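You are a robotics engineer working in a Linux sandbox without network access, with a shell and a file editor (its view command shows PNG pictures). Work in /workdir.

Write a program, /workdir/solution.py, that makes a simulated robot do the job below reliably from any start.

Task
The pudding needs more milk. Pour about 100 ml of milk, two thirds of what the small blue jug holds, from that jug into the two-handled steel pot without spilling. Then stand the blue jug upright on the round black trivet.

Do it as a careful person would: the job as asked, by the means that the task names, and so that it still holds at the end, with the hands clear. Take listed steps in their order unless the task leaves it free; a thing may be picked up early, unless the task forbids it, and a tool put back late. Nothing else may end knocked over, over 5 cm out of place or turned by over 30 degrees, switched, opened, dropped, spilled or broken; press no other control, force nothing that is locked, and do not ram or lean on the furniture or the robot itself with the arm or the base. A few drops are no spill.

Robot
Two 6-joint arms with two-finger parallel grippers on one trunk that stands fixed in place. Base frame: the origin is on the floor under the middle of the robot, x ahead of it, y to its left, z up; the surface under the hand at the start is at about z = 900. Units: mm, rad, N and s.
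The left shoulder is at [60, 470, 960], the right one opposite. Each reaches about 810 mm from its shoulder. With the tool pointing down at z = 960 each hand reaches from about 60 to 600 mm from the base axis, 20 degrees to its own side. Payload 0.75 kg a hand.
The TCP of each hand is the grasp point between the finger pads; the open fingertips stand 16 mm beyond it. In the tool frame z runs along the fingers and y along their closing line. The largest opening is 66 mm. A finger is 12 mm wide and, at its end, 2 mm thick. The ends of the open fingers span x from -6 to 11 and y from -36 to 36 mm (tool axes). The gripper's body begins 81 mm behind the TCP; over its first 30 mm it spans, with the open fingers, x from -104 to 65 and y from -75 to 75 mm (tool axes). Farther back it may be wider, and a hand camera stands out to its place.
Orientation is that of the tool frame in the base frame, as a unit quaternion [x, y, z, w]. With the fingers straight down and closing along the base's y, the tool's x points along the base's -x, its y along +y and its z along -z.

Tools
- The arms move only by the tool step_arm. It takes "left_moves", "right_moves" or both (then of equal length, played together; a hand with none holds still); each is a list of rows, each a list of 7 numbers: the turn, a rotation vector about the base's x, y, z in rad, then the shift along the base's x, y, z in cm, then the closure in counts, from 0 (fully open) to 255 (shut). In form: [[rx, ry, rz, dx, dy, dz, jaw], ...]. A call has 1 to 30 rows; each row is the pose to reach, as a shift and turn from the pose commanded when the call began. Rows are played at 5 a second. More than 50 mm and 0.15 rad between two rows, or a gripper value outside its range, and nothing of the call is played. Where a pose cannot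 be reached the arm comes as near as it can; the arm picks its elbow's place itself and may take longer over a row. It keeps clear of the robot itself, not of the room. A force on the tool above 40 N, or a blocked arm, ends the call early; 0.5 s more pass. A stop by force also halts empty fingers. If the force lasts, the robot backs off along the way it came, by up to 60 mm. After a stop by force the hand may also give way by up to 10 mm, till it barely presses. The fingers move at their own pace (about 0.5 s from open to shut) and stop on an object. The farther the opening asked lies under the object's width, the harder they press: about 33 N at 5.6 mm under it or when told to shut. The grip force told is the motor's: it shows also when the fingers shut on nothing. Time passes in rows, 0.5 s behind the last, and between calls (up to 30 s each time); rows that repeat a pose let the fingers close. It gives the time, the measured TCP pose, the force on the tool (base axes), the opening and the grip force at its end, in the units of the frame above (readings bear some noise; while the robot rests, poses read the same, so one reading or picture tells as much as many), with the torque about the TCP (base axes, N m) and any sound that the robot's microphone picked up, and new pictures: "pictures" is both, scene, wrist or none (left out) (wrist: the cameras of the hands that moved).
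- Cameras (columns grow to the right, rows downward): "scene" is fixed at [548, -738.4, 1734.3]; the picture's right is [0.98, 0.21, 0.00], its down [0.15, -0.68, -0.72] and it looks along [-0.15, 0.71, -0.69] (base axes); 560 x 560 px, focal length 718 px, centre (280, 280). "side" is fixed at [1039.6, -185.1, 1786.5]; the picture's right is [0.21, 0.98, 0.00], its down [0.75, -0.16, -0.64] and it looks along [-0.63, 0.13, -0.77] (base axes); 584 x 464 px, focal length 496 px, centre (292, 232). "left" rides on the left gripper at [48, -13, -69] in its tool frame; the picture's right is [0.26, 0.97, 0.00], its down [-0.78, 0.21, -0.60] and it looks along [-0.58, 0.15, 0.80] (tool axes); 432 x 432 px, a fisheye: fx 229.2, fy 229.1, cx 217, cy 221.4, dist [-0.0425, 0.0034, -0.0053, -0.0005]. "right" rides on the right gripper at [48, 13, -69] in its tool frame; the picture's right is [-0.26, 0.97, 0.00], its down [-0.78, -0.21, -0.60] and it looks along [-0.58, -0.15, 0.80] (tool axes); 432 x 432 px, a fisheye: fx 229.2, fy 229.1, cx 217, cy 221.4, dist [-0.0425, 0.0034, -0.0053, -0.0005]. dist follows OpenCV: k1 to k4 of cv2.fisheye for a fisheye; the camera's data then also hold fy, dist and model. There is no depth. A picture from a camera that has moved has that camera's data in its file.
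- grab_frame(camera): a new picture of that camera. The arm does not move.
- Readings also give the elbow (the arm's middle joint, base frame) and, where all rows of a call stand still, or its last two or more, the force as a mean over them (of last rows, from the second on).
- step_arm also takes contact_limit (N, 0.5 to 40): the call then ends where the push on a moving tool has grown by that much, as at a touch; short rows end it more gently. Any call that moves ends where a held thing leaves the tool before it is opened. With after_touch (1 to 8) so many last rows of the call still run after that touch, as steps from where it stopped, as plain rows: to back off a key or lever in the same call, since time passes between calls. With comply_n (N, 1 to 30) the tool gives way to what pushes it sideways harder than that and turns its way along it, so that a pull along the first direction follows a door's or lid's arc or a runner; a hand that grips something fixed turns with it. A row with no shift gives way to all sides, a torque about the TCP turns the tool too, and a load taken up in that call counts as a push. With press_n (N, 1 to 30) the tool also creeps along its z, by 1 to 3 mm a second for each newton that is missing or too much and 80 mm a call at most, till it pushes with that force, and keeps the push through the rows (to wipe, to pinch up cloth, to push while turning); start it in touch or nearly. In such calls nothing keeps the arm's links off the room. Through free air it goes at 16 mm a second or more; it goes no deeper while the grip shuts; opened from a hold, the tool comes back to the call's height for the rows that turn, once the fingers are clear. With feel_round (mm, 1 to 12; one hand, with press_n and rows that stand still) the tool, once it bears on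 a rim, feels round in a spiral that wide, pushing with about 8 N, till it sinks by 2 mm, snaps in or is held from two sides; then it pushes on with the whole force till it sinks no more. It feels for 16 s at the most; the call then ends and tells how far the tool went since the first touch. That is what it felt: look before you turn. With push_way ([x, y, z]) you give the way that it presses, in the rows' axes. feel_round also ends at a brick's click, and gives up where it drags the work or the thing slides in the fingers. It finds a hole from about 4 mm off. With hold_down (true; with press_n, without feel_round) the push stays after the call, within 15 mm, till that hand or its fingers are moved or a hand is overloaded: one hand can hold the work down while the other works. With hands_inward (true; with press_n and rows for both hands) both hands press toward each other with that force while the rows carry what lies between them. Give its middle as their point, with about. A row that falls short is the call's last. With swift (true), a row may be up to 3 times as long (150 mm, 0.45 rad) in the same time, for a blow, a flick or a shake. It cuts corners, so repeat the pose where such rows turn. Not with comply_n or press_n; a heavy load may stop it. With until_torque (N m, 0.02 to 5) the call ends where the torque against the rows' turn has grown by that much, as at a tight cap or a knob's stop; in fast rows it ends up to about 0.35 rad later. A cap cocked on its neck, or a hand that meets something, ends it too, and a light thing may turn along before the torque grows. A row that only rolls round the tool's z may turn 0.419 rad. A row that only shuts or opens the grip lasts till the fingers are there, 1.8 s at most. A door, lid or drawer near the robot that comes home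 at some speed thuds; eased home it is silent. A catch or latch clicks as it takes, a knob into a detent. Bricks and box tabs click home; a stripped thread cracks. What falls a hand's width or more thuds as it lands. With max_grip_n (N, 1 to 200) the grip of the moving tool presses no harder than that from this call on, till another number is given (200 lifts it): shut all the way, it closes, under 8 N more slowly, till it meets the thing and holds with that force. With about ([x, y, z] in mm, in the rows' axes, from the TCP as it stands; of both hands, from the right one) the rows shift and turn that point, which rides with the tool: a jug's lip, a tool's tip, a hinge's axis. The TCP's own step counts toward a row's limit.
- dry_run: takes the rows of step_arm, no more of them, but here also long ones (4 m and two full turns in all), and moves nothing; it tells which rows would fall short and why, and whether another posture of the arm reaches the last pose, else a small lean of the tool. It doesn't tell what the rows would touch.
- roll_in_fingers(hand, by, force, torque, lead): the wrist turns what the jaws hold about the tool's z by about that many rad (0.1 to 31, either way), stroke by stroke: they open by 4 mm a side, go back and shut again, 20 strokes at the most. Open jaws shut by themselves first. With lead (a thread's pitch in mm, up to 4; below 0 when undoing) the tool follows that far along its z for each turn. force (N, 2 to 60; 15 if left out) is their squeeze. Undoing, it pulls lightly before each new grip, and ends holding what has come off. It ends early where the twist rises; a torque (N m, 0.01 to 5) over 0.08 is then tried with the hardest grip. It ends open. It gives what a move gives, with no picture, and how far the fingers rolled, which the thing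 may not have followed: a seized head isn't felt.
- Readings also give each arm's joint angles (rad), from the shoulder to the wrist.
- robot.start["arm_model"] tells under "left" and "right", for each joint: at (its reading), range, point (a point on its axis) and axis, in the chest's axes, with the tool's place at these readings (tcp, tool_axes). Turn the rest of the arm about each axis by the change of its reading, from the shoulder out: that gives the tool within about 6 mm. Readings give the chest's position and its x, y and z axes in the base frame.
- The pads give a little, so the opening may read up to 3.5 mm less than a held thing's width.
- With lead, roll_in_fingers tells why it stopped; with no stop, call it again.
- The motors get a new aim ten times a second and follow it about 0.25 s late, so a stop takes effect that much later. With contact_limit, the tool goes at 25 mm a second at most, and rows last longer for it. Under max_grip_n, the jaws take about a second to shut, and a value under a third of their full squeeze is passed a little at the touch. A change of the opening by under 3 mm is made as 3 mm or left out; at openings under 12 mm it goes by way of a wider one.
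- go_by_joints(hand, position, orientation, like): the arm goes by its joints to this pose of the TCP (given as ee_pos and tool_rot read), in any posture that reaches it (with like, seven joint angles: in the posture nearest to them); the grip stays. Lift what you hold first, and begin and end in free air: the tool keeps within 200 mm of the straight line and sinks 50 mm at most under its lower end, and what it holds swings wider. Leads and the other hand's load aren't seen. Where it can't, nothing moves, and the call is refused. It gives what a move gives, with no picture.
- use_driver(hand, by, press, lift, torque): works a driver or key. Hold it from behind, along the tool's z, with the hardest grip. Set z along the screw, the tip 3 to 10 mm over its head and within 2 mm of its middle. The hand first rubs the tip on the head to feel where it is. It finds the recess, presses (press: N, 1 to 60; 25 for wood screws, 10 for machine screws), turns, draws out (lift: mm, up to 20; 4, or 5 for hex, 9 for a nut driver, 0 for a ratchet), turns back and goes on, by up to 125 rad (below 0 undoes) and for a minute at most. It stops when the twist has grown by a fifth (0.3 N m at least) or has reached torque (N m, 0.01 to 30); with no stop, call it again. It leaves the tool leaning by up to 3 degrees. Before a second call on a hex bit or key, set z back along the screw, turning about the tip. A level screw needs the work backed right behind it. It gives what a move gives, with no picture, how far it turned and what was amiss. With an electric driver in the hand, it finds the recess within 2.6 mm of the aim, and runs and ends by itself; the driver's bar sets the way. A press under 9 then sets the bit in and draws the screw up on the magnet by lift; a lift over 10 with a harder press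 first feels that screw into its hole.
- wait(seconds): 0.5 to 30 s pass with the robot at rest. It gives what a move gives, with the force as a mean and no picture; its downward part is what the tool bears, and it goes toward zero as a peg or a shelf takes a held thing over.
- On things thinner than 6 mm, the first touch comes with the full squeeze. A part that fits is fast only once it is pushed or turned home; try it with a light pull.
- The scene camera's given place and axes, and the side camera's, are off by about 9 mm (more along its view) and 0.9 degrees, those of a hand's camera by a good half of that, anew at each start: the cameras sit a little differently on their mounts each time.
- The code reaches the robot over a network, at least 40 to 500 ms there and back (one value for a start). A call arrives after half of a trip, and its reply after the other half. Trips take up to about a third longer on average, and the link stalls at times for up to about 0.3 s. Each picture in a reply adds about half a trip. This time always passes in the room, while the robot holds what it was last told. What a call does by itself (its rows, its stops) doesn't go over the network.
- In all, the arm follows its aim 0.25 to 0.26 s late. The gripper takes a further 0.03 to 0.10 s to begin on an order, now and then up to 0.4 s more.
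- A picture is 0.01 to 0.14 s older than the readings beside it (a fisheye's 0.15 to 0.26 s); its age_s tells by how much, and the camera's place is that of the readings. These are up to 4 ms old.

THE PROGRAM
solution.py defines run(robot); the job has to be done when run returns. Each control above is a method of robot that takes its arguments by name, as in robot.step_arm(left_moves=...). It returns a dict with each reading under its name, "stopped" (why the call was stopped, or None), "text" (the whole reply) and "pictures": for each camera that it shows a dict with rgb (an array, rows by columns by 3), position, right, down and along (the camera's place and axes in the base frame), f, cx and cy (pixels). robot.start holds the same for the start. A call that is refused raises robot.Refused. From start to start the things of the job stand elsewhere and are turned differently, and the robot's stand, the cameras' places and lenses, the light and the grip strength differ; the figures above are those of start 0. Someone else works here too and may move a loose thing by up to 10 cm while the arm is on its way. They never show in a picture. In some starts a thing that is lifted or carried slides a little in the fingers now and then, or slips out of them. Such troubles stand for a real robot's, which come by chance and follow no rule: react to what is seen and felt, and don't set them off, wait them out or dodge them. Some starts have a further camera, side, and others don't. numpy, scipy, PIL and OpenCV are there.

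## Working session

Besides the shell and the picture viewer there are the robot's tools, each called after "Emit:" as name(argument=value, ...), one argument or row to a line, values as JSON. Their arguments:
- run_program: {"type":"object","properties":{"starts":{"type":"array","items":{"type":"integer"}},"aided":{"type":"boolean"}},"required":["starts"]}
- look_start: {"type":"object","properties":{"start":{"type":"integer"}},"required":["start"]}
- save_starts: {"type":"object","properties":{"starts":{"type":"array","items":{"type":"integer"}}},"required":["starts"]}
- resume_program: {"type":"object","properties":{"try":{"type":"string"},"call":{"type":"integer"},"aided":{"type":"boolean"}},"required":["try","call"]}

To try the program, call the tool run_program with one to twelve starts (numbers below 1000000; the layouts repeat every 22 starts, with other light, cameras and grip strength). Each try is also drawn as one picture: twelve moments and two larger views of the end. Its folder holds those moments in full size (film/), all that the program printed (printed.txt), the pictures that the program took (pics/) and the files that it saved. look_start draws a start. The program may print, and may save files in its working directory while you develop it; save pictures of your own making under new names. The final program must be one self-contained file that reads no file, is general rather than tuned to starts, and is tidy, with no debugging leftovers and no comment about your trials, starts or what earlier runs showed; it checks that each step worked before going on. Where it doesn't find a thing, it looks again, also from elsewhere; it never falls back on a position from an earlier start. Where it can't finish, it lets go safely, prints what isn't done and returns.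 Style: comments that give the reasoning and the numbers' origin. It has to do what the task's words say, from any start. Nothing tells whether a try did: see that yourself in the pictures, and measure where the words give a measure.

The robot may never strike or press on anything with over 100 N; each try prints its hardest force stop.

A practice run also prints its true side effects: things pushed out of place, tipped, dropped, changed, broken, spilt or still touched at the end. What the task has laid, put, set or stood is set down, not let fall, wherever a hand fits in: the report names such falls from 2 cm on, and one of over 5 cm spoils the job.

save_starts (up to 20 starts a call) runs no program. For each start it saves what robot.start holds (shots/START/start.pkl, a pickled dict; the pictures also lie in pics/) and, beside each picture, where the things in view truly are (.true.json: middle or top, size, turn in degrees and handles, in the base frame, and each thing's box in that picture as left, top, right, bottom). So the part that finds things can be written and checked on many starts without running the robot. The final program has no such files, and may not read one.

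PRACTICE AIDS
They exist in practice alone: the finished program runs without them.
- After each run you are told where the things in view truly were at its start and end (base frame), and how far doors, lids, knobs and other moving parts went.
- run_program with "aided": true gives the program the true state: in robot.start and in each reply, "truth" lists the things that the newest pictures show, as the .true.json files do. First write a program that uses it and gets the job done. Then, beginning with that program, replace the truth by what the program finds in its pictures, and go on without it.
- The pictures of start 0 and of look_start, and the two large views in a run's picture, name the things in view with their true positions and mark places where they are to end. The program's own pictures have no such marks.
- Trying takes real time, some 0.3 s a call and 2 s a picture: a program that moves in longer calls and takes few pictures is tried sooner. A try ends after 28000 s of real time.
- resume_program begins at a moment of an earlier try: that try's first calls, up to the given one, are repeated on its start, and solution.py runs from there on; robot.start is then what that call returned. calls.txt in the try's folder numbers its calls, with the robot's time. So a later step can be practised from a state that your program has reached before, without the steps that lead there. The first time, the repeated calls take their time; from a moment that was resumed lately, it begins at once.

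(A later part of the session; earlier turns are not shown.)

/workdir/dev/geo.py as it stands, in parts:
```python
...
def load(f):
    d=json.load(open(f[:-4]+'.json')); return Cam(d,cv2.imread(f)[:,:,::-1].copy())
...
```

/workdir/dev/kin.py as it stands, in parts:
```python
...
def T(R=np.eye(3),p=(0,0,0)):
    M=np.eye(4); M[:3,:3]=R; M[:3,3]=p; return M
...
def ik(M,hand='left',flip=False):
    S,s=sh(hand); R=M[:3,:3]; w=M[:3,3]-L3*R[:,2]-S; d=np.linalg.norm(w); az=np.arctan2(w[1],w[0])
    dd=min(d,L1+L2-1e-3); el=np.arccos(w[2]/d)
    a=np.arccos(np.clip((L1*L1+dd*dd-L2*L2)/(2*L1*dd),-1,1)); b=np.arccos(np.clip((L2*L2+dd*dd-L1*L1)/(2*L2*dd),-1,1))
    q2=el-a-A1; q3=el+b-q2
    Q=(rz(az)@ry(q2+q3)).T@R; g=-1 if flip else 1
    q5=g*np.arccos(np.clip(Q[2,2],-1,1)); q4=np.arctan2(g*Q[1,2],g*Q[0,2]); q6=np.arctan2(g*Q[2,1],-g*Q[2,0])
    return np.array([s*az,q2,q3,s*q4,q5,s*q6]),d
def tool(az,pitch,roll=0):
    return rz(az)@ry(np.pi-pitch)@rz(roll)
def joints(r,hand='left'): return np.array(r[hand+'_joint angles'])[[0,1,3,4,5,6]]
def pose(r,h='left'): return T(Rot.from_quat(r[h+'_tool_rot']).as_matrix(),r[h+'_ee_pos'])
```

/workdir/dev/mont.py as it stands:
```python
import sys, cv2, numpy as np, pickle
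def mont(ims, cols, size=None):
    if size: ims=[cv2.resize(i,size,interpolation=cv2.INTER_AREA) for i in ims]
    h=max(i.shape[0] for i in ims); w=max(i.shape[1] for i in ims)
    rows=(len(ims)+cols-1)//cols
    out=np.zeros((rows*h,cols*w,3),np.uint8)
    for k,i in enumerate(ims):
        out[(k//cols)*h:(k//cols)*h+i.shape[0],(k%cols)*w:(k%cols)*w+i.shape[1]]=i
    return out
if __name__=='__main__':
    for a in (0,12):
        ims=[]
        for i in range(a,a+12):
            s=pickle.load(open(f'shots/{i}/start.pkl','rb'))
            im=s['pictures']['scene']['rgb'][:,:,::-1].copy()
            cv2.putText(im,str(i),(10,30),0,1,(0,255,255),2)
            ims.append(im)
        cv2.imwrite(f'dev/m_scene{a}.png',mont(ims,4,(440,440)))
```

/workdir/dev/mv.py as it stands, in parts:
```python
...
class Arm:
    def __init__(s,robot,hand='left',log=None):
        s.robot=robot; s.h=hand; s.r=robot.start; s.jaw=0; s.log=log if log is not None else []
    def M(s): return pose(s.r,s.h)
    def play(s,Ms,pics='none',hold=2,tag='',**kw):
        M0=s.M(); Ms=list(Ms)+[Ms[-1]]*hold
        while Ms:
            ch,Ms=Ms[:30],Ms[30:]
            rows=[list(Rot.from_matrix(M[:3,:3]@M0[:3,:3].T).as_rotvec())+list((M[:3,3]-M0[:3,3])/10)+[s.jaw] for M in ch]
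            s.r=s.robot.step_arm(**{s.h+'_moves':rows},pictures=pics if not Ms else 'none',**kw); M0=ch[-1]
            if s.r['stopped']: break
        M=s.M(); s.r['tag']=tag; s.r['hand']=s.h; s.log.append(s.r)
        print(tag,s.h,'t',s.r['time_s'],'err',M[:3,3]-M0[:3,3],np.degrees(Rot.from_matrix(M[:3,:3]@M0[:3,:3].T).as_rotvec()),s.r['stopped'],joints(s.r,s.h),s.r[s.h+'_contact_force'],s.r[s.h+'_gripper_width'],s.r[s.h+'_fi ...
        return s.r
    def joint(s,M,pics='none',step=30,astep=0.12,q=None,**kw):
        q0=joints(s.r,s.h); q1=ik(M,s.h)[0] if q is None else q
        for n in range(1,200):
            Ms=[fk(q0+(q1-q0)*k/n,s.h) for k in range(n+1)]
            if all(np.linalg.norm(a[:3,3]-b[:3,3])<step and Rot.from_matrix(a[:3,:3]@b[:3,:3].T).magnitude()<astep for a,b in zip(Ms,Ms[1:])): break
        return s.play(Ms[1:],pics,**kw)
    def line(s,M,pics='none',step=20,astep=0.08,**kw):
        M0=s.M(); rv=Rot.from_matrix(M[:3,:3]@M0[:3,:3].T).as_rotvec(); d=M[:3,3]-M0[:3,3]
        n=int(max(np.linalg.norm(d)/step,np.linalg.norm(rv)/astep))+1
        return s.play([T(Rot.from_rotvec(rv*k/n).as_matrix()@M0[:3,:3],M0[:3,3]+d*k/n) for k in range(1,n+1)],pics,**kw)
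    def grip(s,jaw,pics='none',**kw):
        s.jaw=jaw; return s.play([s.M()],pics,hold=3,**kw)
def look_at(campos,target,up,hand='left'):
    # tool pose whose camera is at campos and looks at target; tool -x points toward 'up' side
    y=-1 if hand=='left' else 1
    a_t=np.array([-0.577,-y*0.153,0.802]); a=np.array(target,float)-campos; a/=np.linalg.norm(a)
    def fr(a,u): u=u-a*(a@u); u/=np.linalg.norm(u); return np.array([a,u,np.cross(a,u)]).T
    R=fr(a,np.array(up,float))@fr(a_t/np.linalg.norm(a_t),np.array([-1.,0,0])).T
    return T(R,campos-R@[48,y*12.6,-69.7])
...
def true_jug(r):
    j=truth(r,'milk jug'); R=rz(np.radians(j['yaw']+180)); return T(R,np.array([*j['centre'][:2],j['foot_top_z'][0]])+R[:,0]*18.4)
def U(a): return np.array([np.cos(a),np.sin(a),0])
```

Emit:
run_program(
  starts=[0,2,7,10,13,18,21,12],
  aided=true,
)

```text
start 0: the program ran to its end; ended at 30 s after 14 calls; force stops 0; side effects: none; picture: runs/005_start0/film.png
truly, at the start (base frame, mm): milk jug middle [365.0, 111.0, 950.0], turned 125.0 degrees; steel pot middle [580.0, -70.0, 951.0], turned -90.0 degrees; trivet top [584.0, 285.0, 918.0], turned 0.0 degrees; ramekin middle [647.0, -525.0, 932.0], turned -53.0 degrees; ramekin middle [647.0, -395.0, 932.0], turned -90.0 degrees; trivet middle [584.0, 285.0, 909.0], turned 0.0 degrees
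truly, at the end (base frame, mm): milk jug middle [365.0, 111.0, 950.0], turned 125.0 degrees; steel pot middle [580.0, -70.0, 951.0], turned -90.0 degrees; trivet top [584.0, 285.0, 918.0], turned 0.0 degrees; trivet middle [584.0, 285.0, 909.0], turned 0.0 degrees; ramekin middle [647.0, -395.0, 932.0], turned -90.0 degrees; ramekin middle [647.0, -525.0, 932.0], turned -53.0 degrees; oven temperature dial middle [585.0, 481.0, 808.0], turned to 0.0 degrees (shut 0.0, open 260.0); top baking drawer unit drawer middle [529.0, 28.0, 779.0], slid to 0.0 (shut 0.0, open 470.0)
truly, parts that move: top baking drawer unit drawer slides from 0 (shut) to 470 (open) mm: 0 at the start, 0 to 0 on the way, 0 at the end; second baking drawer unit drawer slides from 0 (shut) to 470 (open) mm: 0 at the start, 0 to 0 on the way, 0 at the end; oven temperature dial turns from 0 (shut) to 260 (open) degrees: 0 at the start, 0 to 0 on the way, 0 at the end
 left t 2.7 err [-0.65  2.67  3.4 ] [-0.77  0.13  0.11] None [ 0.86  0.2   1.12  0.01  1.41 -0.01] [2.4, -1.7, 8.2] 66.0 0.0
level left t 4.5 err [  1.27  -0.94 -15.9 ] [ 1.54  1.62 -0.21] None [ 0.87  0.19  1.44  0.01  1.26 -0.01] [13.8, -14.7, 4.7] 66.0 0.0
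level left t 6.0 err [-0.41 -0.07 -0.9 ] [ 0.27 -0.16 -0.21] None [ 0.87  0.18  1.47 -0.01  1.15 -0.  ] [12.3, -14.2, 5.3] 66.0 0.1
 left t 9.2 err [ 0.5 -0.9  5.6] [ 0.34 -0.37 -0.2 ] None [0.46 0.02 1.43 0.04 1.99 0.16] [0.0, -0.7, -8.8] 66.0 0.1
 left t 11.1 err [-3.3  2.5 15.1] [-1.44 -1.71  0.82] None [0.61 0.04 1.54 0.01 1.98 0.02] [2.4, -1.4, 7.2] 66.0 0.0
fingers left t 12.7 err [-0.1  0.  -0.4] [0. 0. 0.] None [0.61 0.04 1.54 0.01 1.98 0.02] [1.2, -0.6, 5.6] 66.0 0.1
fingers left t 14.7 err [ 0.2  0.1 -0.8] [ 0.13  0.22 -0.26] None [0.61 0.04 1.54 0.01 1.98 0.02] [-0.4, 1.1, 5.0] 44.0 0.1
fingers left t 16.6 err [-0.4 -0.3 -0.4] [-0.21  0.07  0.05] None [0.61 0.04 1.54 0.02 1.98 0.02] [1.5, -1.7, 5.9] 22.0 0.1
fingers left t 18.6 err [-0.2  0.1 -0.2] [0.03 0.11 0.01] None [0.61 0.04 1.54 0.02 1.98 0.02] [0.9, -1.7, 4.3] 0.0 26.1
 right t 21.7 err [-0.2 -0.4  4.9] [ 0.29 -0.68 -0.15] None [0.65 0.13 1.66 0.02 1.79 0.06] [0.7, -0.5, 5.8] 66.0 0.0
fingers right t 23.4 err [-0.2  0.  -0.4] [-0.02  0.14  0.13] None [0.65 0.13 1.66 0.02 1.79 0.06] [-0.4, -2.3, 4.7] 66.0 0.2
fingers right t 25.3 err [ 0.2 -0.1 -0.9] [-0.17  0.18  0.01] None [0.65 0.13 1.66 0.02 1.79 0.06] [-2.7, -2.4, 2.0] 44.0 0.1
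fingers right t 27.3 err [-0.1  0.3 -0.4] [-0.04 -0.04 -0.25] None [0.66 0.13 1.66 0.02 1.79 0.06] [2.0, -0.3, 4.8] 22.0 0.1
fingers right t 29.3 err [-0.6  0.6 -0.3] [0.12 0.06 0.12] None [0.66 0.13 1.66 0.03 1.79 0.06] [-4.2, -2.4, 0.2] 0.0 26.1

start 2: the program ran to its end; ended at 29 s after 14 calls; force stops 0; side effects: none; picture: runs/005_start2/film.png
truly, at the start (base frame, mm): milk jug middle [345.0, -11.0, 950.0], turned 92.0 degrees; steel pot middle [530.0, -120.0, 951.0], turned -90.0 degrees; trivet top [561.0, 206.0, 918.0], turned 91.0 degrees; ramekin middle [597.0, -445.0, 932.0], turned -90.0 degrees; ramekin middle [597.0, -575.0, 932.0], turned -53.0 degrees; front right knob middle [643.0, 517.0, 921.0], turned to 0.0 degrees (shut 0.0, open 160.0); oven temperature dial middle [535.0, 431.0, 808.0], turned to 0.0 degrees (shut 0.0, open 260.0); back right knob middle [643.0, 570.0, 921.0], turned to 0.0 degrees (shut 0.0, open 160.0); back left knob middle [643.0, 623.0, 921.0], turned to 0.0 degrees (shut 0.0, open 160.0); ramekin middle [597.0, -705.0, 932.0], turned -16.0 degrees; trivet middle [561.0, 206.0, 909.0], turned 91.0 degrees
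truly, at the end (base frame, mm): milk jug middle [345.0, -11.0, 950.0], turned 92.0 degrees; steel pot middle [530.0, -120.0, 951.0], turned -90.0 degrees; trivet top [561.0, 206.0, 918.0], turned 91.0 degrees; trivet middle [561.0, 206.0, 909.0], turned 91.0 degrees; ramekin middle [597.0, -445.0, 932.0], turned -90.0 degrees; oven temperature dial middle [535.0, 431.0, 808.0], turned to 0.0 degrees (shut 0.0, open 260.0); top baking drawer unit drawer middle [479.0, -22.0, 779.0], slid to 0.0 (shut 0.0, open 470.0); kitchen scale tare button middle [701.0, -213.0, 919.0], slid to -0.0 (shut 0.0, open 2.0); ramekin middle [597.0, -575.0, 932.0], turned -53.0 degrees; front right knob middle [643.0, 517.0, 921.0], turned to 0.0 degrees (shut 0.0, open 160.0)
truly, parts that move: front right knob turns from 0 (shut) to 160 (open) degrees: 0 at the start, 0 to 0 on the way, 0 at the end; oven temperature dial turns from 0 (shut) to 260 (open) degrees: 0 at the start, 0 to 0 on the way, 0 at the end; back right knob turns from 0 (shut) to 160 (open) degrees: 0 at the start, 0 to 0 on the way, 0 at the end; back left knob turns from 0 (shut) to 160 (open) degrees: 0 at the start, 0 to 0 on the way, 0 at the end; top baking drawer unit drawer slides from 0 (shut) to 470 (open) mm: 0 at the start, 0 to 0 on the way, 0 at the end; second baking drawer unit drawer slides from 0 (shut) to 470 (open) mm: 0 at the start, 0 to 0 on the way, 0 at the end; kitchen scale tare button slides from 0 (shut) to 2 (open) mm: -0 at the start, -0 to -0 on the way, -0 at the end
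 left t 5.4 err [-1.44  2.26 -4.17] [0.27 0.12 0.15] None [1.05 0.65 0.41 0.   1.68 0.  ] [-9.3, 17.0, -7.1] 66.1 0.0
level left t 6.9 err [  1.87  -4.71 -18.8 ] [ 1.79  0.99 -0.09] None [ 1.05  0.54  0.91  0.    1.43 -0.  ] [16.6, -28.1, 9.2] 66.1 0.1
level left t 8.1 err [-0.48 -0.19 -0.9 ] [-0.03  0.1   0.  ] None [ 1.05  0.51  0.96  0.    1.32 -0.  ] [13.9, -26.9, 8.0] 66.1 0.1
 left t 11.9 err [ 5.6 -1.5 16. ] [-0.35 -1.55 -0.48] None [0.45 0.03 1.38 0.04 2.01 0.15] [16.5, -8.2, 7.0] 66.1 0.0
 left t 13.5 err [-7.6  3.9 11. ] [-0.84 -1.29  0.73] None [0.61 0.03 1.56 0.01 1.98 0.03] [1.0, -1.1, 7.9] 66.1 0.1
fingers left t 14.9 err [-0.1  0.  -0.3] [0. 0. 0.] None [0.61 0.03 1.56 0.01 1.98 0.03] [1.6, 0.0, 6.1] 66.1 0.1
fingers left t 16.5 err [-0.2  0.2 -0.4] [ 0.02  0.14 -0.13] None [0.61 0.03 1.56 0.01 1.98 0.03] [-0.8, 0.6, 3.8] 43.9 0.1
fingers left t 18.1 err [-0.1  0.1 -0.3] [0.03 0.11 0.01] None [0.61 0.03 1.56 0.01 1.98 0.03] [-0.4, 2.0, 4.2] 22.0 0.1
fingers left t 19.7 err [ 0.  -0.2 -0.2] [0. 0. 0.] None [0.61 0.03 1.56 0.01 1.98 0.03] [-0.4, -0.4, 3.4] 0.0 25.4
 right t 22.5 err [ 1.  -1.5  3.6] [ 0.36 -0.54 -0.18] None [0.65 0.13 1.66 0.02 1.79 0.05] [1.5, 0.2, 6.4] 66.1 0.1
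fingers right t 23.9 err [-0.2  0.  -0.3] [-0.03  0.11 -0.01] None [0.65 0.13 1.66 0.02 1.79 0.05] [0.9, 0.3, 4.6] 66.1 0.2
fingers right t 25.5 err [-0.3  0.2 -0.6] [0. 0. 0.] None [0.65 0.13 1.66 0.02 1.79 0.05] [0.2, 0.2, 4.7] 43.9 0.1
fingers right t 27.1 err [ 0.1  0.  -1.3] [-0.29  0.17  0.07] None [0.65 0.14 1.66 0.02 1.79 0.05] [-5.0, -4.2, 0.2] 22.0 0.0
fingers right t 28.7 err [ 0.2  0.2 -0.4] [ 0.03 -0.11  0.01] None [0.65 0.14 1.66 0.02 1.79 0.05] [1.8, 0.4, 4.4] 0.0 26.2

start 7: the program ran to its end; ended at 29 s after 14 calls; force stops 0; side effects: none; picture: runs/005_start7/film.png
truly, at the start (base frame, mm): milk jug middle [445.0, 123.0, 950.0], turned -103.0 degrees; steel pot middle [580.0, -120.0, 951.0], turned -90.0 degrees; trivet top [665.0, 193.0, 918.0], turned -87.0 degrees; ramekin middle [647.0, -445.0, 932.0], turned -90.0 degrees; ramekin middle [647.0, -575.0, 932.0], turned -53.0 degrees
truly, at the end (base frame, mm): milk jug middle [445.0, 123.0, 950.0], turned -103.0 degrees; steel pot middle [580.0, -120.0, 951.0], turned -90.0 degrees; trivet top [665.0, 193.0, 918.0], turned -87.0 degrees; ramekin middle [647.0, -445.0, 932.0], turned -90.0 degrees; oven temperature dial middle [585.0, 431.0, 808.0], turned to 0.0 degrees (shut 0.0, open 260.0); top baking drawer unit drawer middle [529.0, -22.0, 779.0], slid to 0.0 (shut 0.0, open 470.0); trivet middle [665.0, 193.0, 909.0], turned -87.0 degrees
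truly, parts that move: top baking drawer unit drawer slides from 0 (shut) to 470 (open) mm: 0 at the start, 0 to 0 on the way, 0 at the end; oven temperature dial turns from 0 (shut) to 260 (open) degrees: 0 at the start, 0 to 0 on the way, 0 at the end; second baking drawer unit drawer slides from 0 (shut) to 470 (open) mm: 0 at the start, 0 to 0 on the way, 0 at the end; front right knob turns from 0 (shut) to 160 (open) degrees: 0 at the start, 0 to 0 on the way, 0 at the end
 left t 4.0 err [ 0.36  2.07 -3.7 ] [0.28 0.72 0.12] None [ 0.7   0.3   1.    0.    1.46 -0.  ] [-17.6, 14.7, -12.8] 66.0 0.0
level left t 5.8 err [  2.05  -3.87 -15.1 ] [0.73 0.88 0.05] None [ 0.7   0.26  1.34 -0.    1.26  0.01] [18.1, -15.0, 6.6] 66.0 0.0
level left t 7.2 err [-1.5  -0.99  1.2 ] [ 0.2   0.23 -0.04] None [ 0.7   0.25  1.36 -0.    1.19  0.01] [15.3, -13.6, 4.9] 66.0 0.1
 left t 9.9 err [ 4.4  0.4 11.7] [-0.2  -1.34 -0.49] None [0.45 0.02 1.4  0.04 2.   0.15] [15.8, -7.8, 6.7] 66.0 0.0
 left t 11.6 err [-4.3  3.6  8.9] [-0.85 -1.14  0.49] None [0.61 0.04 1.55 0.01 1.97 0.02] [2.7, -1.7, 6.6] 66.0 0.1
fingers left t 13.1 err [-0.3 -0.1 -0.3] [ 0.14  0.07 -0.02] None [0.61 0.04 1.55 0.01 1.97 0.02] [1.4, -0.4, 4.9] 66.0 0.1
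fingers left t 14.9 err [-0.5 -0.2 -0.4] [0. 0. 0.] None [0.61 0.04 1.56 0.01 1.97 0.02] [0.2, 0.6, 4.6] 43.9 0.1
fingers left t 16.7 err [ 0.4 -0.2 -0.6] [0. 0. 0.] None [0.61 0.04 1.56 0.01 1.97 0.02] [2.6, -2.5, 6.1] 22.1 0.0
fingers left t 18.5 err [ 0.   0.1 -0.3] [0.03 0.11 0.01] None [0.61 0.04 1.56 0.01 1.97 0.02] [-2.7, 2.5, 1.0] 0.0 24.5
 right t 21.5 err [-1.4 -1.4  2. ] [ 0.04 -0.26 -0.12] None [0.65 0.13 1.67 0.02 1.79 0.06] [3.4, 2.0, 6.9] 66.0 0.1
fingers right t 23.0 err [-0.3  0.  -0.4] [-0.03  0.11 -0.01] None [0.65 0.13 1.67 0.02 1.79 0.06] [2.5, 1.7, 6.2] 66.0 0.1
fingers right t 24.8 err [ 0.   0.  -0.5] [0. 0. 0.] None [0.65 0.13 1.67 0.02 1.79 0.06] [3.9, 2.4, 5.3] 43.9 0.2
fingers right t 26.6 err [ 0.   0.1 -0.4] [0. 0. 0.] None [0.65 0.13 1.67 0.02 1.78 0.06] [0.9, 0.1, 4.2] 22.1 0.0
fingers right t 28.4 err [-0.3  0.3 -0.1] [0. 0. 0.] None [0.65 0.13 1.67 0.02 1.78 0.06] [-1.4, -1.4, 2.3] 0.0 24.4

start 10: the program ran to its end; ended at 28 s after 14 calls; force stops 0; side effects: none; picture: runs/005_start10/film.png
truly, at the start (base frame, mm): milk jug middle [340.0, 128.0, 950.0], turned -122.0 degrees; steel pot middle [530.0, -20.0, 951.0], turned -90.0 degrees; trivet top [578.0, 297.0, 918.0], turned -59.0 degrees; ramekin middle [597.0, -475.0, 932.0], turned -53.0 degrees; ramekin middle [597.0, -345.0, 932.0], turned -90.0 degrees; ramekin middle [597.0, -605.0, 932.0], turned -16.0 degrees; trivet middle [578.0, 297.0, 909.0], turned -59.0 degrees; wooden tray middle [662.0, -475.0, 931.0], turned -90.0 degrees
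truly, at the end (base frame, mm): milk jug middle [340.0, 128.0, 950.0], turned -122.0 degrees; steel pot middle [530.0, -20.0, 951.0], turned -90.0 degrees; trivet top [578.0, 297.0, 918.0], turned -59.0 degrees; trivet middle [578.0, 297.0, 909.0], turned -59.0 degrees; ramekin middle [597.0, -345.0, 932.0], turned -90.0 degrees; ramekin middle [597.0, -475.0, 932.0], turned -53.0 degrees; top baking drawer unit drawer middle [479.0, 78.0, 779.0], slid to 0.0 (shut 0.0, open 470.0); oven temperature dial middle [535.0, 531.0, 808.0], turned to 0.0 degrees (shut 0.0, open 260.0); wooden tray middle [662.0, -475.0, 931.0], turned -90.0 degrees; ramekin middle [727.0, -345.0, 932.0], turned 21.0 degrees; kitchen scale tare button middle [701.0, -113.0, 919.0], slid to -0.0 (shut 0.0, open 2.0); ramekin middle [597.0, -605.0, 932.0], turned -16.0 degrees
truly, parts that move: top baking drawer unit drawer slides from 0 (shut) to 470 (open) mm: 0 at the start, 0 to 0 on the way, 0 at the end; second baking drawer unit drawer slides from 0 (shut) to 470 (open) mm: 0 at the start, 0 to 0 on the way, 0 at the end; oven temperature dial turns from 0 (shut) to 260 (open) degrees: 0 at the start, 0 to 0 on the way, 0 at the end; kitchen scale tare button slides from 0 (shut) to 2 (open) mm: -0 at the start, -0 to -0 on the way, -0 at the end
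 left t 2.6 err [ 1.15 -0.9  -9.3 ] [ 0.78  1.43 -0.4 ] None [ 0.84  0.03  1.38  0.02  1.36 -0.01] [11.0, -13.9, 10.3] 66.0 0.0
level left t 4.4 err [ 0.25  1.9  -0.  ] [-0.23  0.02  0.12] None [ 0.84 -0.03  1.67  0.    1.2  -0.  ] [12.5, -11.7, 5.6] 66.0 0.1
level left t 5.8 err [-2.31  3.32 11.5 ] [-0.9  -0.88  0.24] None [ 0.85 -0.03  1.7  -0.01  1.1   0.01] [4.0, -2.8, 7.2] 66.0 0.0
 left t 8.6 err [-1.4 -2.  -2.4] [ 0.01  0.04 -0.5 ] None [0.46 0.01 1.46 0.05 1.97 0.16] [-13.6, 5.9, -10.2] 66.0 0.0
 left t 10.3 err [2.  0.4 4.3] [-0.82 -0.94  0.88] None [0.6  0.07 1.54 0.01 1.97 0.02] [2.7, -1.7, 5.8] 66.0 0.1
fingers left t 11.9 err [-0.2  0.1 -0.3] [ 0.11 -0.01 -0.06] None [0.6  0.07 1.54 0.01 1.97 0.02] [1.4, -0.4, 4.2] 66.0 0.2
fingers left t 13.7 err [-0.6  0.2 -0.9] [ 0.11  0.6  -0.35] None [0.61 0.07 1.54 0.01 1.97 0.01] [-2.9, 2.0, -0.4] 44.1 0.0
fingers left t 15.5 err [-0.2  0.  -0.2] [0. 0. 0.] None [0.61 0.07 1.54 0.01 1.97 0.01] [5.1, -2.8, 6.6] 21.9 0.1
fingers left t 17.3 err [-0.3  0.1 -0.6] [0.03 0.11 0.01] None [0.61 0.07 1.54 0.01 1.97 0.01] [4.6, -3.1, 6.2] 0.0 24.2
 right t 20.3 err [-1.5 -0.6 -0.5] [ 0.24 -0.43 -0.02] None [0.66 0.13 1.68 0.02 1.78 0.06] [1.5, 0.2, 5.8] 66.0 0.2
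fingers right t 21.9 err [-0.2  0.  -0.3] [0. 0. 0.] None [0.66 0.13 1.68 0.02 1.78 0.06] [-0.1, -0.9, 5.2] 66.0 0.1
fingers right t 23.7 err [-0.1  0.4 -0.9] [0. 0. 0.] None [0.66 0.13 1.68 0.02 1.77 0.06] [2.1, 1.5, 5.2] 44.1 0.0
fingers right t 25.6 err [-0.1 -0.1 -0.4] [-0.14  0.07  0.02] None [0.66 0.13 1.68 0.02 1.77 0.06] [-2.7, -2.4, 1.8] 21.9 0.0
fingers right t 27.4 err [ 0.   0.1 -0.3] [ 0.11  0.03 -0.02] None [0.66 0.13 1.68 0.02 1.77 0.06] [-2.1, -0.9, 2.2] 0.0 24.4

start 13: the program ran to its end; ended at 26 s after 14 calls; force stops 0; side effects: none; picture: runs/005_start13/film.png
truly, at the start (base frame, mm): milk jug middle [404.0, 173.0, 950.0], turned -144.0 degrees; steel pot middle [580.0, -70.0, 951.0], turned -90.0 degrees; trivet top [642.0, 197.0, 918.0], turned -94.0 degrees; ramekin middle [647.0, -525.0, 932.0], turned -53.0 degrees; ramekin middle [647.0, -395.0, 932.0], turned -90.0 degrees
truly, at the end (base frame, mm): milk jug middle [404.0, 173.0, 950.0], turned -144.0 degrees; steel pot middle [580.0, -70.0, 951.0], turned -90.0 degrees; trivet top [642.0, 197.0, 918.0], turned -94.0 degrees; ramekin middle [647.0, -395.0, 932.0], turned -90.0 degrees; trivet middle [642.0, 197.0, 909.0], turned -94.0 degrees; oven temperature dial middle [585.0, 481.0, 808.0], turned to 0.0 degrees (shut 0.0, open 260.0); ramekin middle [647.0, -525.0, 932.0], turned -53.0 degrees; top baking drawer unit drawer middle [529.0, 28.0, 779.0], slid to 0.0 (shut 0.0, open 470.0)
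truly, parts that move: top baking drawer unit drawer slides from 0 (shut) to 470 (open) mm: 0 at the start, 0 to 0 on the way, 0 at the end; oven temperature dial turns from 0 (shut) to 260 (open) degrees: 0 at the start, 0 to 0 on the way, 0 at the end; second baking drawer unit drawer slides from 0 (shut) to 470 (open) mm: 0 at the start, 0 to 0 on the way, 0 at the end
 left t 2.4 err [-2.19  2.78  2.6 ] [-0.49  0.21 -0.51] None [ 0.67  0.08  1.28  0.02  1.38 -0.01] [1.5, -3.0, 6.7] 66.0 0.1
level left t 4.0 err [ 2.66 -1.5  -9.3 ] [0.77 1.47 0.23] None [0.67 0.08 1.56 0.01 1.23 0.  ] [10.6, -7.8, 4.6] 66.0 0.1
level left t 5.3 err [-0.47  0.15 -5.  ] [0.39 0.27 0.07] None [ 0.67  0.08  1.61 -0.    1.11  0.  ] [12.9, -10.1, 4.0] 66.0 0.1
 left t 7.8 err [ 1.2 -0.8  4.5] [ 0.33 -0.37 -0.31] None [0.46 0.02 1.43 0.04 1.99 0.16] [1.8, -1.1, -7.1] 66.0 0.1
 left t 9.4 err [-4.   3.6 11.3] [-1.74 -1.59  0.41] None [0.61 0.03 1.55 0.01 1.97 0.01] [-1.4, 2.2, 3.0] 66.0 0.0
fingers left t 10.9 err [-0.1  0.  -0.2] [0. 0. 0.] None [0.61 0.03 1.55 0.01 1.97 0.01] [-2.4, 2.4, 2.7] 66.0 0.1
fingers left t 12.6 err [-0.1  0.1 -0.3] [ 0.01  0.11 -0.1 ] None [0.61 0.03 1.55 0.01 1.97 0.01] [0.3, 0.4, 4.5] 43.9 0.0
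fingers left t 14.3 err [-0.1  0.  -0.2] [ 0.15  0.1  -0.05] None [0.61 0.03 1.55 0.01 1.97 0.01] [-4.0, 2.6, 1.8] 22.1 0.1
fingers left t 15.9 err [ 0.   0.  -0.2] [0. 0. 0.] None [0.61 0.03 1.55 0.01 1.97 0.01] [-3.6, 2.5, 1.1] 0.0 25.9
 right t 18.9 err [-0.2 -1.6  1.8] [ 0.22 -0.46 -0.16] None [0.65 0.13 1.67 0.02 1.78 0.05] [1.5, -0.2, 6.0] 66.0 0.1
fingers right t 20.3 err [-0.2  0.  -0.3] [-0.04  0.13  0.03] None [0.65 0.13 1.67 0.02 1.78 0.05] [1.6, 0.1, 5.2] 66.0 0.2
fingers right t 22.0 err [-0.2 -0.1 -1.5] [ 0.04 -0.13 -0.03] None [0.65 0.13 1.67 0.02 1.78 0.05] [2.4, 1.9, 5.4] 43.9 0.1
fingers right t 24.1 err [ 0.   0.  -0.2] [-0.04  0.13  0.03] None [0.65 0.13 1.67 0.02 1.78 0.05] [-2.0, -2.6, 1.4] 22.1 0.1
fingers right t 25.8 err [-0.1  0.1 -0.1] [0. 0. 0.] None [0.65 0.13 1.67 0.02 1.78 0.05] [-2.7, -2.3, 1.1] 0.0 25.7

start 18: the program ran to its end; ended at 25 s after 14 calls; force stops 0; side effects: none; picture: runs/005_start18/film.png
truly, at the start (base frame, mm): milk jug middle [370.0, 75.0, 950.0], turned -128.0 degrees; steel pot middle [580.0, -20.0, 951.0], turned -90.0 degrees; trivet top [657.0, 282.0, 918.0], turned 102.0 degrees; ramekin middle [647.0, -475.0, 932.0], turned -53.0 degrees; ramekin middle [647.0, -345.0, 932.0], turned -90.0 degrees; ramekin middle [647.0, -605.0, 932.0], turned -16.0 degrees
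truly, at the end (base frame, mm): milk jug middle [370.0, 75.0, 950.0], turned -128.0 degrees; steel pot middle [580.0, -20.0, 951.0], turned -90.0 degrees; trivet top [657.0, 282.0, 918.0], turned 102.0 degrees; ramekin middle [647.0, -345.0, 932.0], turned -90.0 degrees; trivet middle [657.0, 282.0, 909.0], turned 102.0 degrees; ramekin middle [647.0, -475.0, 932.0], turned -53.0 degrees; top baking drawer unit drawer middle [529.0, 78.0, 779.0], slid to 0.0 (shut 0.0, open 470.0)
truly, parts that move: top baking drawer unit drawer slides from 0 (shut) to 470 (open) mm: 0 at the start, 0 to 0 on the way, 0 at the end; second baking drawer unit drawer slides from 0 (shut) to 470 (open) mm: 0 at the start, 0 to 0 on the way, 0 at the end; kitchen scale tare button slides from 0 (shut) to 2 (open) mm: -0 at the start, -0 to -0 on the way, -0 at the end; oven temperature dial turns from 0 (shut) to 260 (open) degrees: 0 at the start, 0 to 0 on the way, 0 at the end
 left t 2.6 err [-0.63  3.1   1.8 ] [-0.39  0.51  0.38] None [0.86 0.24 1.07 0.01 1.44 0.  ] [2.8, -1.9, 8.8] 66.0 0.1
level left t 4.2 err [  1.7  -3.2 -15.2] [ 1.34  1.07 -0.56] None [ 0.87  0.22  1.39  0.    1.26 -0.01] [8.1, -9.7, 1.1] 66.0 0.2
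level left t 5.4 err [-1.18  0.26 -1.  ] [ 0.21  0.26 -0.25] None [ 0.87  0.21  1.43  0.    1.16 -0.  ] [12.6, -13.4, 5.2] 66.0 0.1
 left t 8.3 err [ 0.7 -0.3  7. ] [ 0.18 -0.58 -0.3 ] None [0.46 0.02 1.42 0.04 1.99 0.16] [0.3, -1.4, -6.1] 66.0 0.0
 left t 9.9 err [-1.4  1.8 12.2] [-1.16 -1.57  0.79] None [0.61 0.04 1.53 0.01 1.98 0.02] [3.1, -0.4, 6.9] 66.0 0.0
fingers left t 11.3 err [-0.1  0.  -0.4] [0. 0. 0.] None [0.61 0.04 1.54 0.01 1.98 0.02] [0.9, 0.3, 5.2] 66.0 0.1
fingers left t 12.9 err [-0.2 -0.5 -0.8] [-0.01  0.14 -0.24] None [0.61 0.05 1.54 0.01 1.98 0.02] [-1.4, 1.4, 2.2] 43.9 0.0
fingers left t 14.5 err [ 0.3 -0.3 -1.2] [0. 0. 0.] None [0.61 0.05 1.54 0.01 1.97 0.02] [3.2, -3.4, 5.5] 22.1 0.1
fingers left t 16.2 err [-0.3  0.1  0. ] [0. 0. 0.] None [0.61 0.05 1.54 0.01 1.98 0.02] [-2.2, 2.9, -0.2] 0.0 26.1
 right t 19.0 err [-1.3 -0.9  3. ] [ 0.39 -0.53 -0.07] None [0.65 0.13 1.67 0.02 1.79 0.05] [-0.1, -2.0, 3.7] 66.0 0.1
fingers right t 20.4 err [-0.2  0.  -0.2] [-0.04  0.13  0.03] None [0.65 0.13 1.67 0.02 1.79 0.05] [-0.9, -3.1, 3.4] 66.0 0.0
fingers right t 22.0 err [-0.1 -0.2 -0.8] [-0.14  0.07  0.02] None [0.65 0.13 1.67 0.02 1.79 0.05] [-2.8, -3.2, 1.9] 43.9 0.1
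fingers right t 23.7 err [-0.2  0.4 -0.4] [-0.11 -0.03  0.02] None [0.66 0.13 1.67 0.02 1.79 0.06] [0.6, 0.5, 4.9] 22.1 0.1
fingers right t 25.3 err [ 0.6  0.3 -0.4] [ 0.14 -0.07 -0.02] None [0.66 0.13 1.67 0.02 1.78 0.06] [2.7, 1.3, 3.8] 0.0 25.8

start 21: the program ran to its end; ended at 31 s after 14 calls; force stops 0; side effects: none; picture: runs/005_start21/film.png
truly, at the start (base frame, mm): milk jug middle [342.0, 76.0, 950.0], turned -74.0 degrees; steel pot middle [530.0, -70.0, 951.0], turned -90.0 degrees; trivet top [588.0, 245.0, 918.0], turned 24.0 degrees; ramekin middle [597.0, -525.0, 932.0], turned -53.0 degrees; ramekin middle [597.0, -395.0, 932.0], turned -90.0 degrees; ramekin middle [597.0, -655.0, 932.0], turned -16.0 degrees; wooden tray middle [662.0, -525.0, 931.0], turned -90.0 degrees
truly, at the end (base frame, mm): milk jug middle [342.0, 76.0, 950.0], turned -74.0 degrees; steel pot middle [530.0, -70.0, 951.0], turned -90.0 degrees; trivet top [588.0, 245.0, 918.0], turned 24.0 degrees; ramekin middle [597.0, -395.0, 932.0], turned -90.0 degrees; trivet middle [588.0, 245.0, 909.0], turned 24.0 degrees; ramekin middle [597.0, -525.0, 932.0], turned -53.0 degrees; oven temperature dial middle [535.0, 481.0, 808.0], turned to 0.0 degrees (shut 0.0, open 260.0); top baking drawer unit drawer middle [479.0, 28.0, 779.0], slid to 0.0 (shut 0.0, open 470.0); kitchen scale tare button middle [701.0, -163.0, 919.0], slid to -0.0 (shut 0.0, open 2.0); wooden tray middle [662.0, -525.0, 931.0], turned -90.0 degrees; ramekin middle [727.0, -395.0, 932.0], turned 21.0 degrees
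truly, parts that move: top baking drawer unit drawer slides from 0 (shut) to 470 (open) mm: 0 at the start, 0 to 0 on the way, 0 at the end; second baking drawer unit drawer slides from 0 (shut) to 470 (open) mm: 0 at the start, 0 to 0 on the way, 0 at the end; oven temperature dial turns from 0 (shut) to 260 (open) degrees: 0 at the start, 0 to 0 on the way, 0 at the end; kitchen scale tare button slides from 0 (shut) to 2 (open) mm: -0 at the start, -0 to -0 on the way, -0 at the end
 left t 2.9 err [  1.07  -1.49 -12.4 ] [ 0.9   2.03 -0.28] None [ 0.93  0.15  1.23  0.02  1.4  -0.01] [9.7, -16.1, 9.9] 65.9 0.0
level left t 4.8 err [-0.31  2.28  2.7 ] [-0.15 -0.14  0.01] None [ 0.93  0.07  1.54  0.    1.23 -0.01] [10.1, -12.8, 5.8] 65.9 0.0
level left t 6.4 err [-2.3   2.76 12.2 ] [-1.32 -0.99 -0.1 ] None [ 0.94  0.07  1.57  0.    1.12 -0.  ] [1.9, -1.4, 6.7] 65.9 0.0
 left t 9.7 err [ 2.9 -3.  -9.3] [ 0.89  1.31 -0.6 ] None [0.46 0.04 1.45 0.04 1.97 0.16] [1.6, -0.9, -6.7] 65.9 0.0
 left t 11.5 err [-1.2  2.4  9.3] [-1.39 -1.26  0.98] None [0.6  0.04 1.54 0.02 1.97 0.02] [5.3, -2.1, 4.3] 65.9 0.0
fingers left t 13.2 err [-0.2  0.1 -0.2] [ 0.12  0.1  -0.16] None [0.6  0.04 1.54 0.02 1.97 0.02] [4.5, -1.9, 4.1] 65.9 0.1
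fingers left t 15.3 err [-0.3  0.  -0.2] [ 0.21 -0.06 -0.05] None [0.61 0.04 1.54 0.01 1.97 0.02] [2.6, -1.4, 1.9] 44.0 0.1
fingers left t 17.4 err [ 0.  -0.2 -0.2] [-0.02  0.01 -0.11] None [0.61 0.04 1.54 0.01 1.97 0.02] [0.1, 0.0, 0.0] 21.8 0.1
fingers left t 19.4 err [-0.2  0.  -0.1] [0.03 0.11 0.01] None [0.61 0.05 1.54 0.01 1.97 0.02] [-0.1, -0.8, 0.4] 0.0 24.3
 right t 22.7 err [-0.8 -0.6  3.1] [ 0.27 -0.54 -0.02] None [0.65 0.13 1.67 0.02 1.79 0.06] [2.1, 1.3, 5.0] 65.9 0.1
fingers right t 24.3 err [-0.2  0.  -0.5] [-0.03  0.11 -0.01] None [0.66 0.13 1.67 0.02 1.79 0.06] [1.3, 0.3, 5.7] 65.9 0.1
fingers right t 26.3 err [-0.1  0.  -0.8] [-0.14  0.07  0.02] None [0.66 0.13 1.67 0.02 1.79 0.06] [-2.1, -1.3, 1.8] 44.0 0.0
fingers right t 28.4 err [ 0.2  0.2 -0.8] [ 0.14 -0.07 -0.02] None [0.66 0.13 1.67 0.02 1.78 0.06] [2.8, 2.0, 5.1] 21.8 0.0
fingers right t 30.4 err [-0.2 -0.1 -0.4] [-0.17  0.18  0.01] None [0.66 0.13 1.67 0.02 1.78 0.06] [-5.1, -3.9, -1.0] 0.0 25.1

start 12: the program ran to its end; ended at 26 s after 14 calls; force stops 0; side effects: none; picture: runs/005_start12/film.png
truly, at the start (base frame, mm): milk jug middle [377.0, 150.0, 950.0], turned -86.0 degrees; steel pot middle [532.0, -85.0, 951.0], turned 89.0 degrees; trivet top [605.0, 209.0, 918.0], turned -94.0 degrees; ramekin middle [597.0, -445.0, 932.0], turned -90.0 degrees; ramekin middle [597.0, -575.0, 932.0], turned -53.0 degrees; trivet middle [605.0, 209.0, 909.0], turned -94.0 degrees; ramekin middle [597.0, -705.0, 932.0], turned -16.0 degrees; wooden tray middle [662.0, -575.0, 931.0], turned -90.0 degrees
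truly, at the end (base frame, mm): milk jug middle [377.0, 150.0, 950.0], turned -86.0 degrees; steel pot middle [532.0, -85.0, 951.0], turned 89.0 degrees; trivet top [605.0, 209.0, 918.0], turned -94.0 degrees; ramekin middle [597.0, -445.0, 932.0], turned -90.0 degrees; trivet middle [605.0, 209.0, 909.0], turned -94.0 degrees; oven temperature dial middle [535.0, 431.0, 808.0], turned to 0.0 degrees (shut 0.0, open 260.0); top baking drawer unit drawer middle [479.0, -22.0, 779.0], slid to 0.0 (shut 0.0, open 470.0); kitchen scale tare button middle [701.0, -213.0, 919.0], slid to -0.0 (shut 0.0, open 2.0); ramekin middle [597.0, -575.0, 932.0], turned -53.0 degrees; front right knob middle [643.0, 517.0, 921.0], turned to 0.0 degrees (shut 0.0, open 160.0)
truly, parts that move: top baking drawer unit drawer slides from 0 (shut) to 470 (open) mm: 0 at the start, 0 to 0 on the way, 0 at the end; oven temperature dial turns from 0 (shut) to 260 (open) degrees: 0 at the start, 0 to 0 on the way, 0 at the end; front right knob turns from 0 (shut) to 160 (open) degrees: 0 at the start, 0 to 0 on the way, 0 at the end; back right knob turns from 0 (shut) to 160 (open) degrees: 0 at the start, 0 to 0 on the way, 0 at the end; kitchen scale tare button slides from 0 (shut) to 2 (open) mm: -0 at the start, -0 to -0 on the way, -0 at the end
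 left t 2.6 err [ 0.58 -1.86 -9.6 ] [ 0.71  1.78 -0.03] None [ 0.76  0.04  1.37  0.01  1.37 -0.  ] [13.0, -12.6, 10.5] 65.9 0.1
level left t 4.2 err [-0.74  0.77  1.5 ] [-0.38 -0.26 -0.16] None [ 0.76 -0.03  1.67  0.    1.2  -0.01] [13.5, -11.3, 5.8] 65.9 0.1
level left t 5.5 err [-2.79  2.84 12.5 ] [-1.18 -1.1  -0.21] None [ 0.76 -0.03  1.7   0.    1.1  -0.01] [2.9, -1.1, 8.3] 65.9 0.1
 left t 8.1 err [-0.7 -1.  -3.3] [ 0.52  0.19 -0.34] None [0.46 0.02 1.46 0.04 1.97 0.16] [-13.2, 6.0, -11.7] 65.9 0.0
 left t 9.7 err [ 3.2 -1.1  3.8] [-0.93 -0.53  0.92] None [0.6  0.07 1.53 0.02 1.97 0.02] [4.5, -1.3, 4.7] 65.9 0.0
fingers left t 11.2 err [-0.2  0.1 -0.3] [0. 0. 0.] None [0.6  0.07 1.53 0.02 1.97 0.02] [0.6, -0.3, 4.3] 65.9 0.0
fingers left t 12.9 err [-0.4 -0.1 -0.5] [ 0.47 -0.12 -0.47] None [0.61 0.07 1.53 0.01 1.97 0.02] [3.9, -1.5, 4.3] 44.1 0.0
fingers left t 14.6 err [-0.2  0.1 -0.3] [0.03 0.11 0.01] None [0.61 0.07 1.53 0.01 1.97 0.02] [1.0, -0.5, 3.2] 22.1 0.0
fingers left t 16.3 err [-0.2  0.1 -0.2] [ 0.14  0.07 -0.02] None [0.61 0.07 1.54 0.01 1.97 0.02] [-1.4, 0.6, 1.2] 0.0 26.4
 right t 19.2 err [-0.7  0.4  2.7] [ 0.42 -0.63 -0.07] None [0.66 0.13 1.67 0.02 1.78 0.06] [1.7, -0.2, 6.7] 65.9 0.0
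fingers right t 20.7 err [-0.2  0.  -0.4] [-0.03  0.11 -0.01] None [0.66 0.13 1.67 0.02 1.78 0.06] [1.9, 0.5, 5.6] 65.9 0.1
fingers right t 22.4 err [-0.4  0.3 -1.1] [-0.15  0.1   0.05] None [0.66 0.13 1.67 0.03 1.78 0.06] [-1.2, -1.9, 3.9] 44.1 0.0
fingers right t 24.1 err [-0.1  0.  -0.4] [0. 0. 0.] None [0.66 0.13 1.67 0.03 1.78 0.06] [-2.4, -1.8, 2.4] 22.1 0.1
fingers right t 25.9 err [-0.1 -0.1 -0.1] [-0.03  0.11 -0.01] None [0.66 0.13 1.67 0.03 1.78 0.06] [1.1, 0.4, 3.3] 0.0 26.1
```

```bash
cd /workdir; python3 - <<'E'
import sys; sys.path.insert(0,'/workdir/dev')
from geo import *
from mont import mont
ims=[]
for st in (13,18):
    log=pickle.load(open(f'runs/005_start{st}/log.pkl','rb'))
    for r in log:
        if r.get('tag')=='fingers' and (st==13 or r['hand']=='left'):
            im=(255*(r['pictures'][r['hand']]['rgb'][:,:,::-1]/255.)**0.5).astype('uint8'); ims.append(im)
cv2.imwrite('dev/out.png',mont(ims,4))
E
```

```text
(no output)
```

View /workdir/dev/out.png

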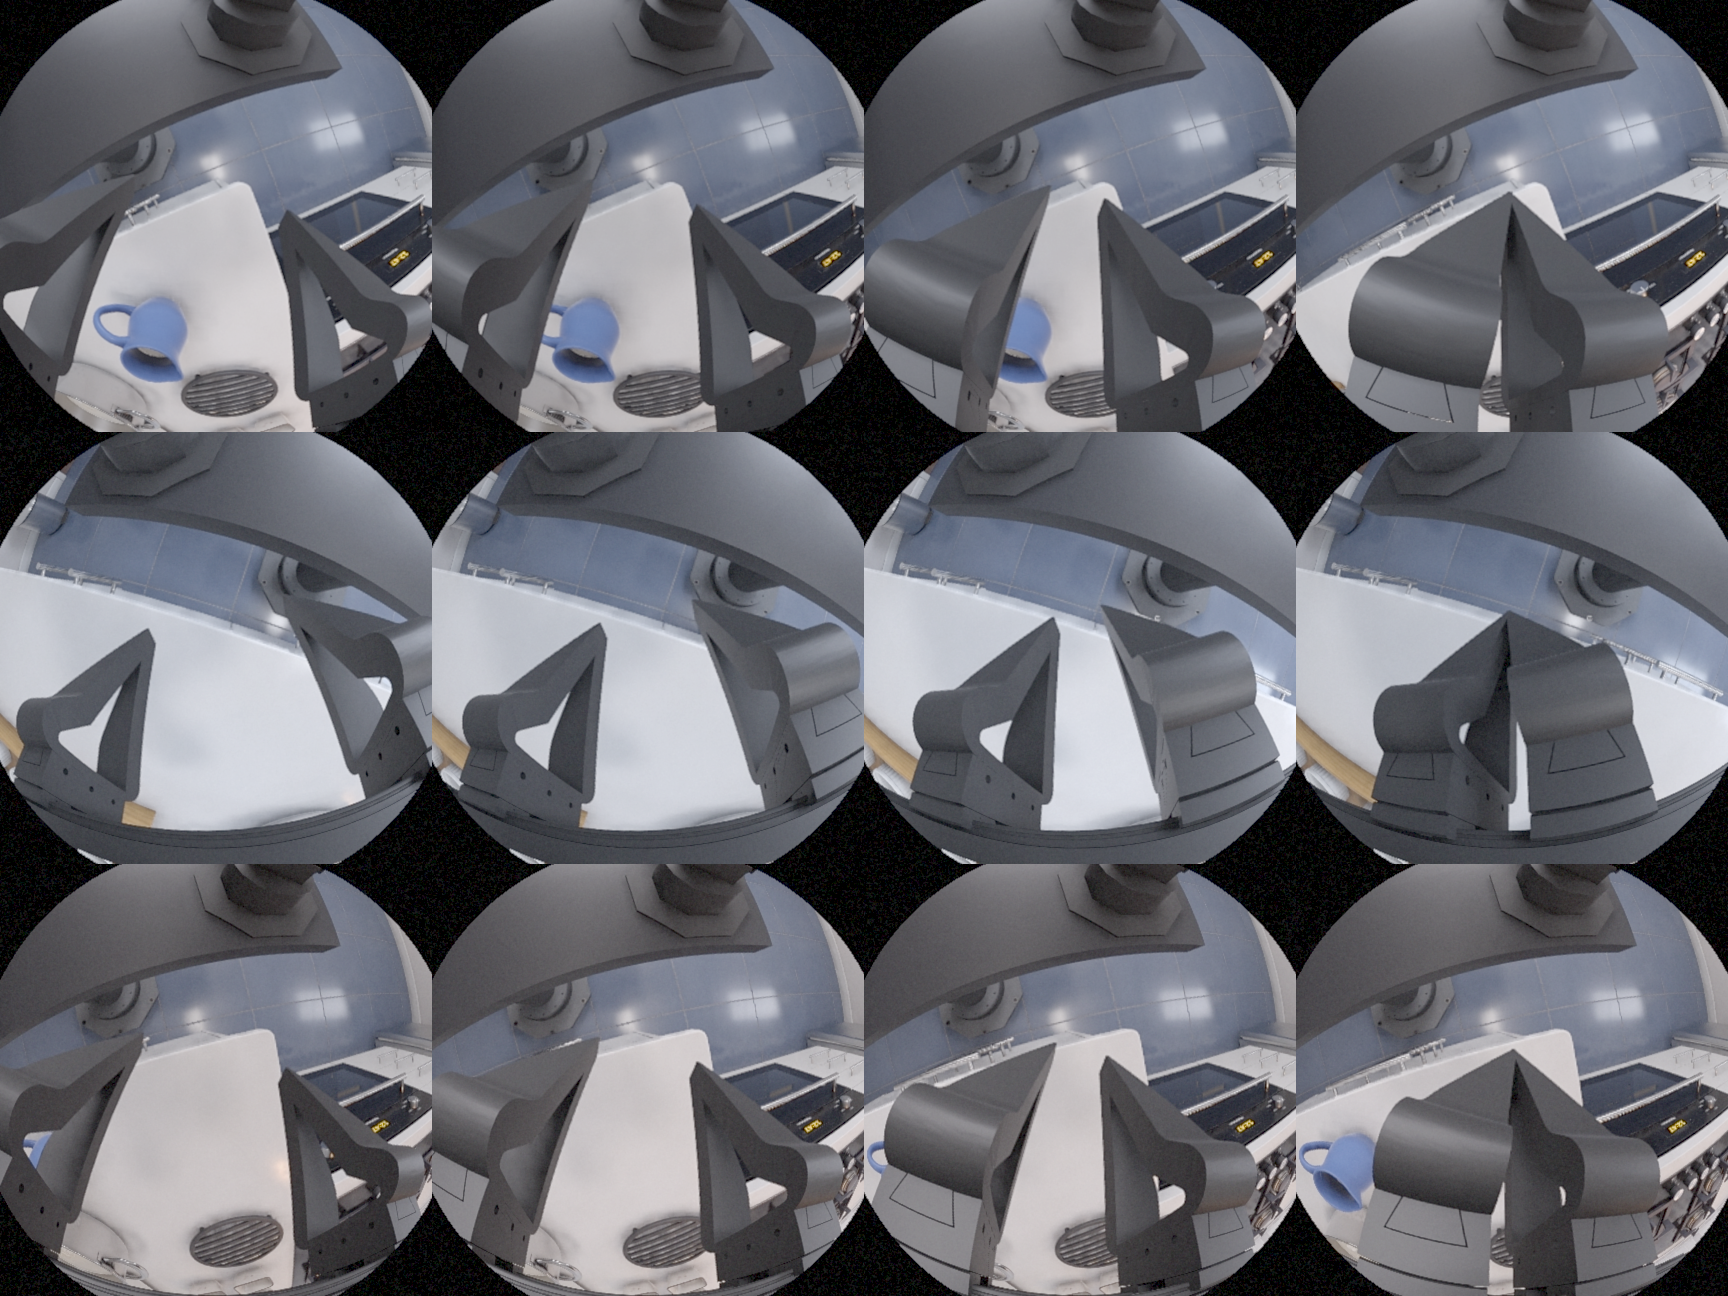

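```bash
cd /workdir; python3 - <<'E'
s=open('dev/mv.py').read()
s=s.replace("s.log=log if log is not None else []","s.log=log if log is not None else []; s.cmd=pose(s.r,hand); s.out=open('log.txt','a')")
s=s.replace("M0=s.M(); Ms=list(Ms)+[Ms[-1]]*hold","M0=s.cmd; Ms=list(Ms)+[Ms[-1]]*hold; qb=joints(s.r,s.h)")
s=s.replace("M=s.M(); s.r['tag']=tag;","M=s.M(); s.cmd=M if s.r['stopped'] else M0; s.r['cmd']=s.cmd; s.r['qb']=qb; s.r['tag']=tag;")
s=s.replace("s.r[s.h+'_finger_force'])","s.r[s.h+'_finger_force'],file=s.out,flush=True)")
s=s.replace("q0=joints(s.r,s.h); q1","q0=ik(s.cmd,s.h)[0]; q1")
s=s.replace("M0=s.M(); rv=","M0=s.cmd; rv=").replace("return s.play([s.M()]","return s.play([s.cmd]")
open('dev/mv.py','w').write(s)
E
cat > solution.py <<'E'
import sys; sys.path.insert(0,'/workdir/dev')
from mv import *
def run(robot):
    log=[robot.start]; L=Arm(robot,'left',log); R=Arm(robot,'right',log)
    J=true_jug(robot.start); c=J[:3,3]; az=np.arctan2(c[1]-470,c[0]-60)
    L.joint(T(tool(az,0.4),c+[0,0,230]))
    L.joint(T(tool(az,0.4),c+[0,0,150]-U(az)*25),'wrist',tag='level')
    L.joint(T(tool(-0.3,0.),[330,330,1100]))
    L.joint(T(tool(-0.7,-0.05,0.5),[340,290,1040]))
    for j in (0,85,170,255): L.grip(j,'wrist',tag='fingers')
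    R.joint(T(tool(0.6,-0.05,-0.9),[330,-250,980]))
    for j in (0,85,170,255): R.grip(j,'wrist',tag='fingers')
    L.jaw=R.jaw=0
    if robot.start['left_ee_pos'][1]>400:
        L.joint(T(tool(-0.9,0.3),[400,100,1150]))
        for roll in (0,0.8,1.57,2.4,-1.57):
            L.joint(T(tool(-1.2,0.,roll),[340,60,1090]))
            R.joint(look_at(np.array([335,-110,1135.]),[340,60,1125],[0,0,1],'right'),'wrist',tag='other')
    else:
        rng=np.random.default_rng(1)
        for base in (T(tool(-0.8,0.7,2.4),[380,150,1100]),T(tool(-0.85,0.9,1.7),[540,-50,1180])):
            L.joint(base); q=ik(base)[0]
            for k in range(12):
                L.joint(None,q=q+rng.uniform(-1,1,6)*[.06,.05,.06,.1,.1,.1],tag='hyst')
    pickle.dump(log,open('log.pkl','wb'))
E
```

```text
(no output)
```

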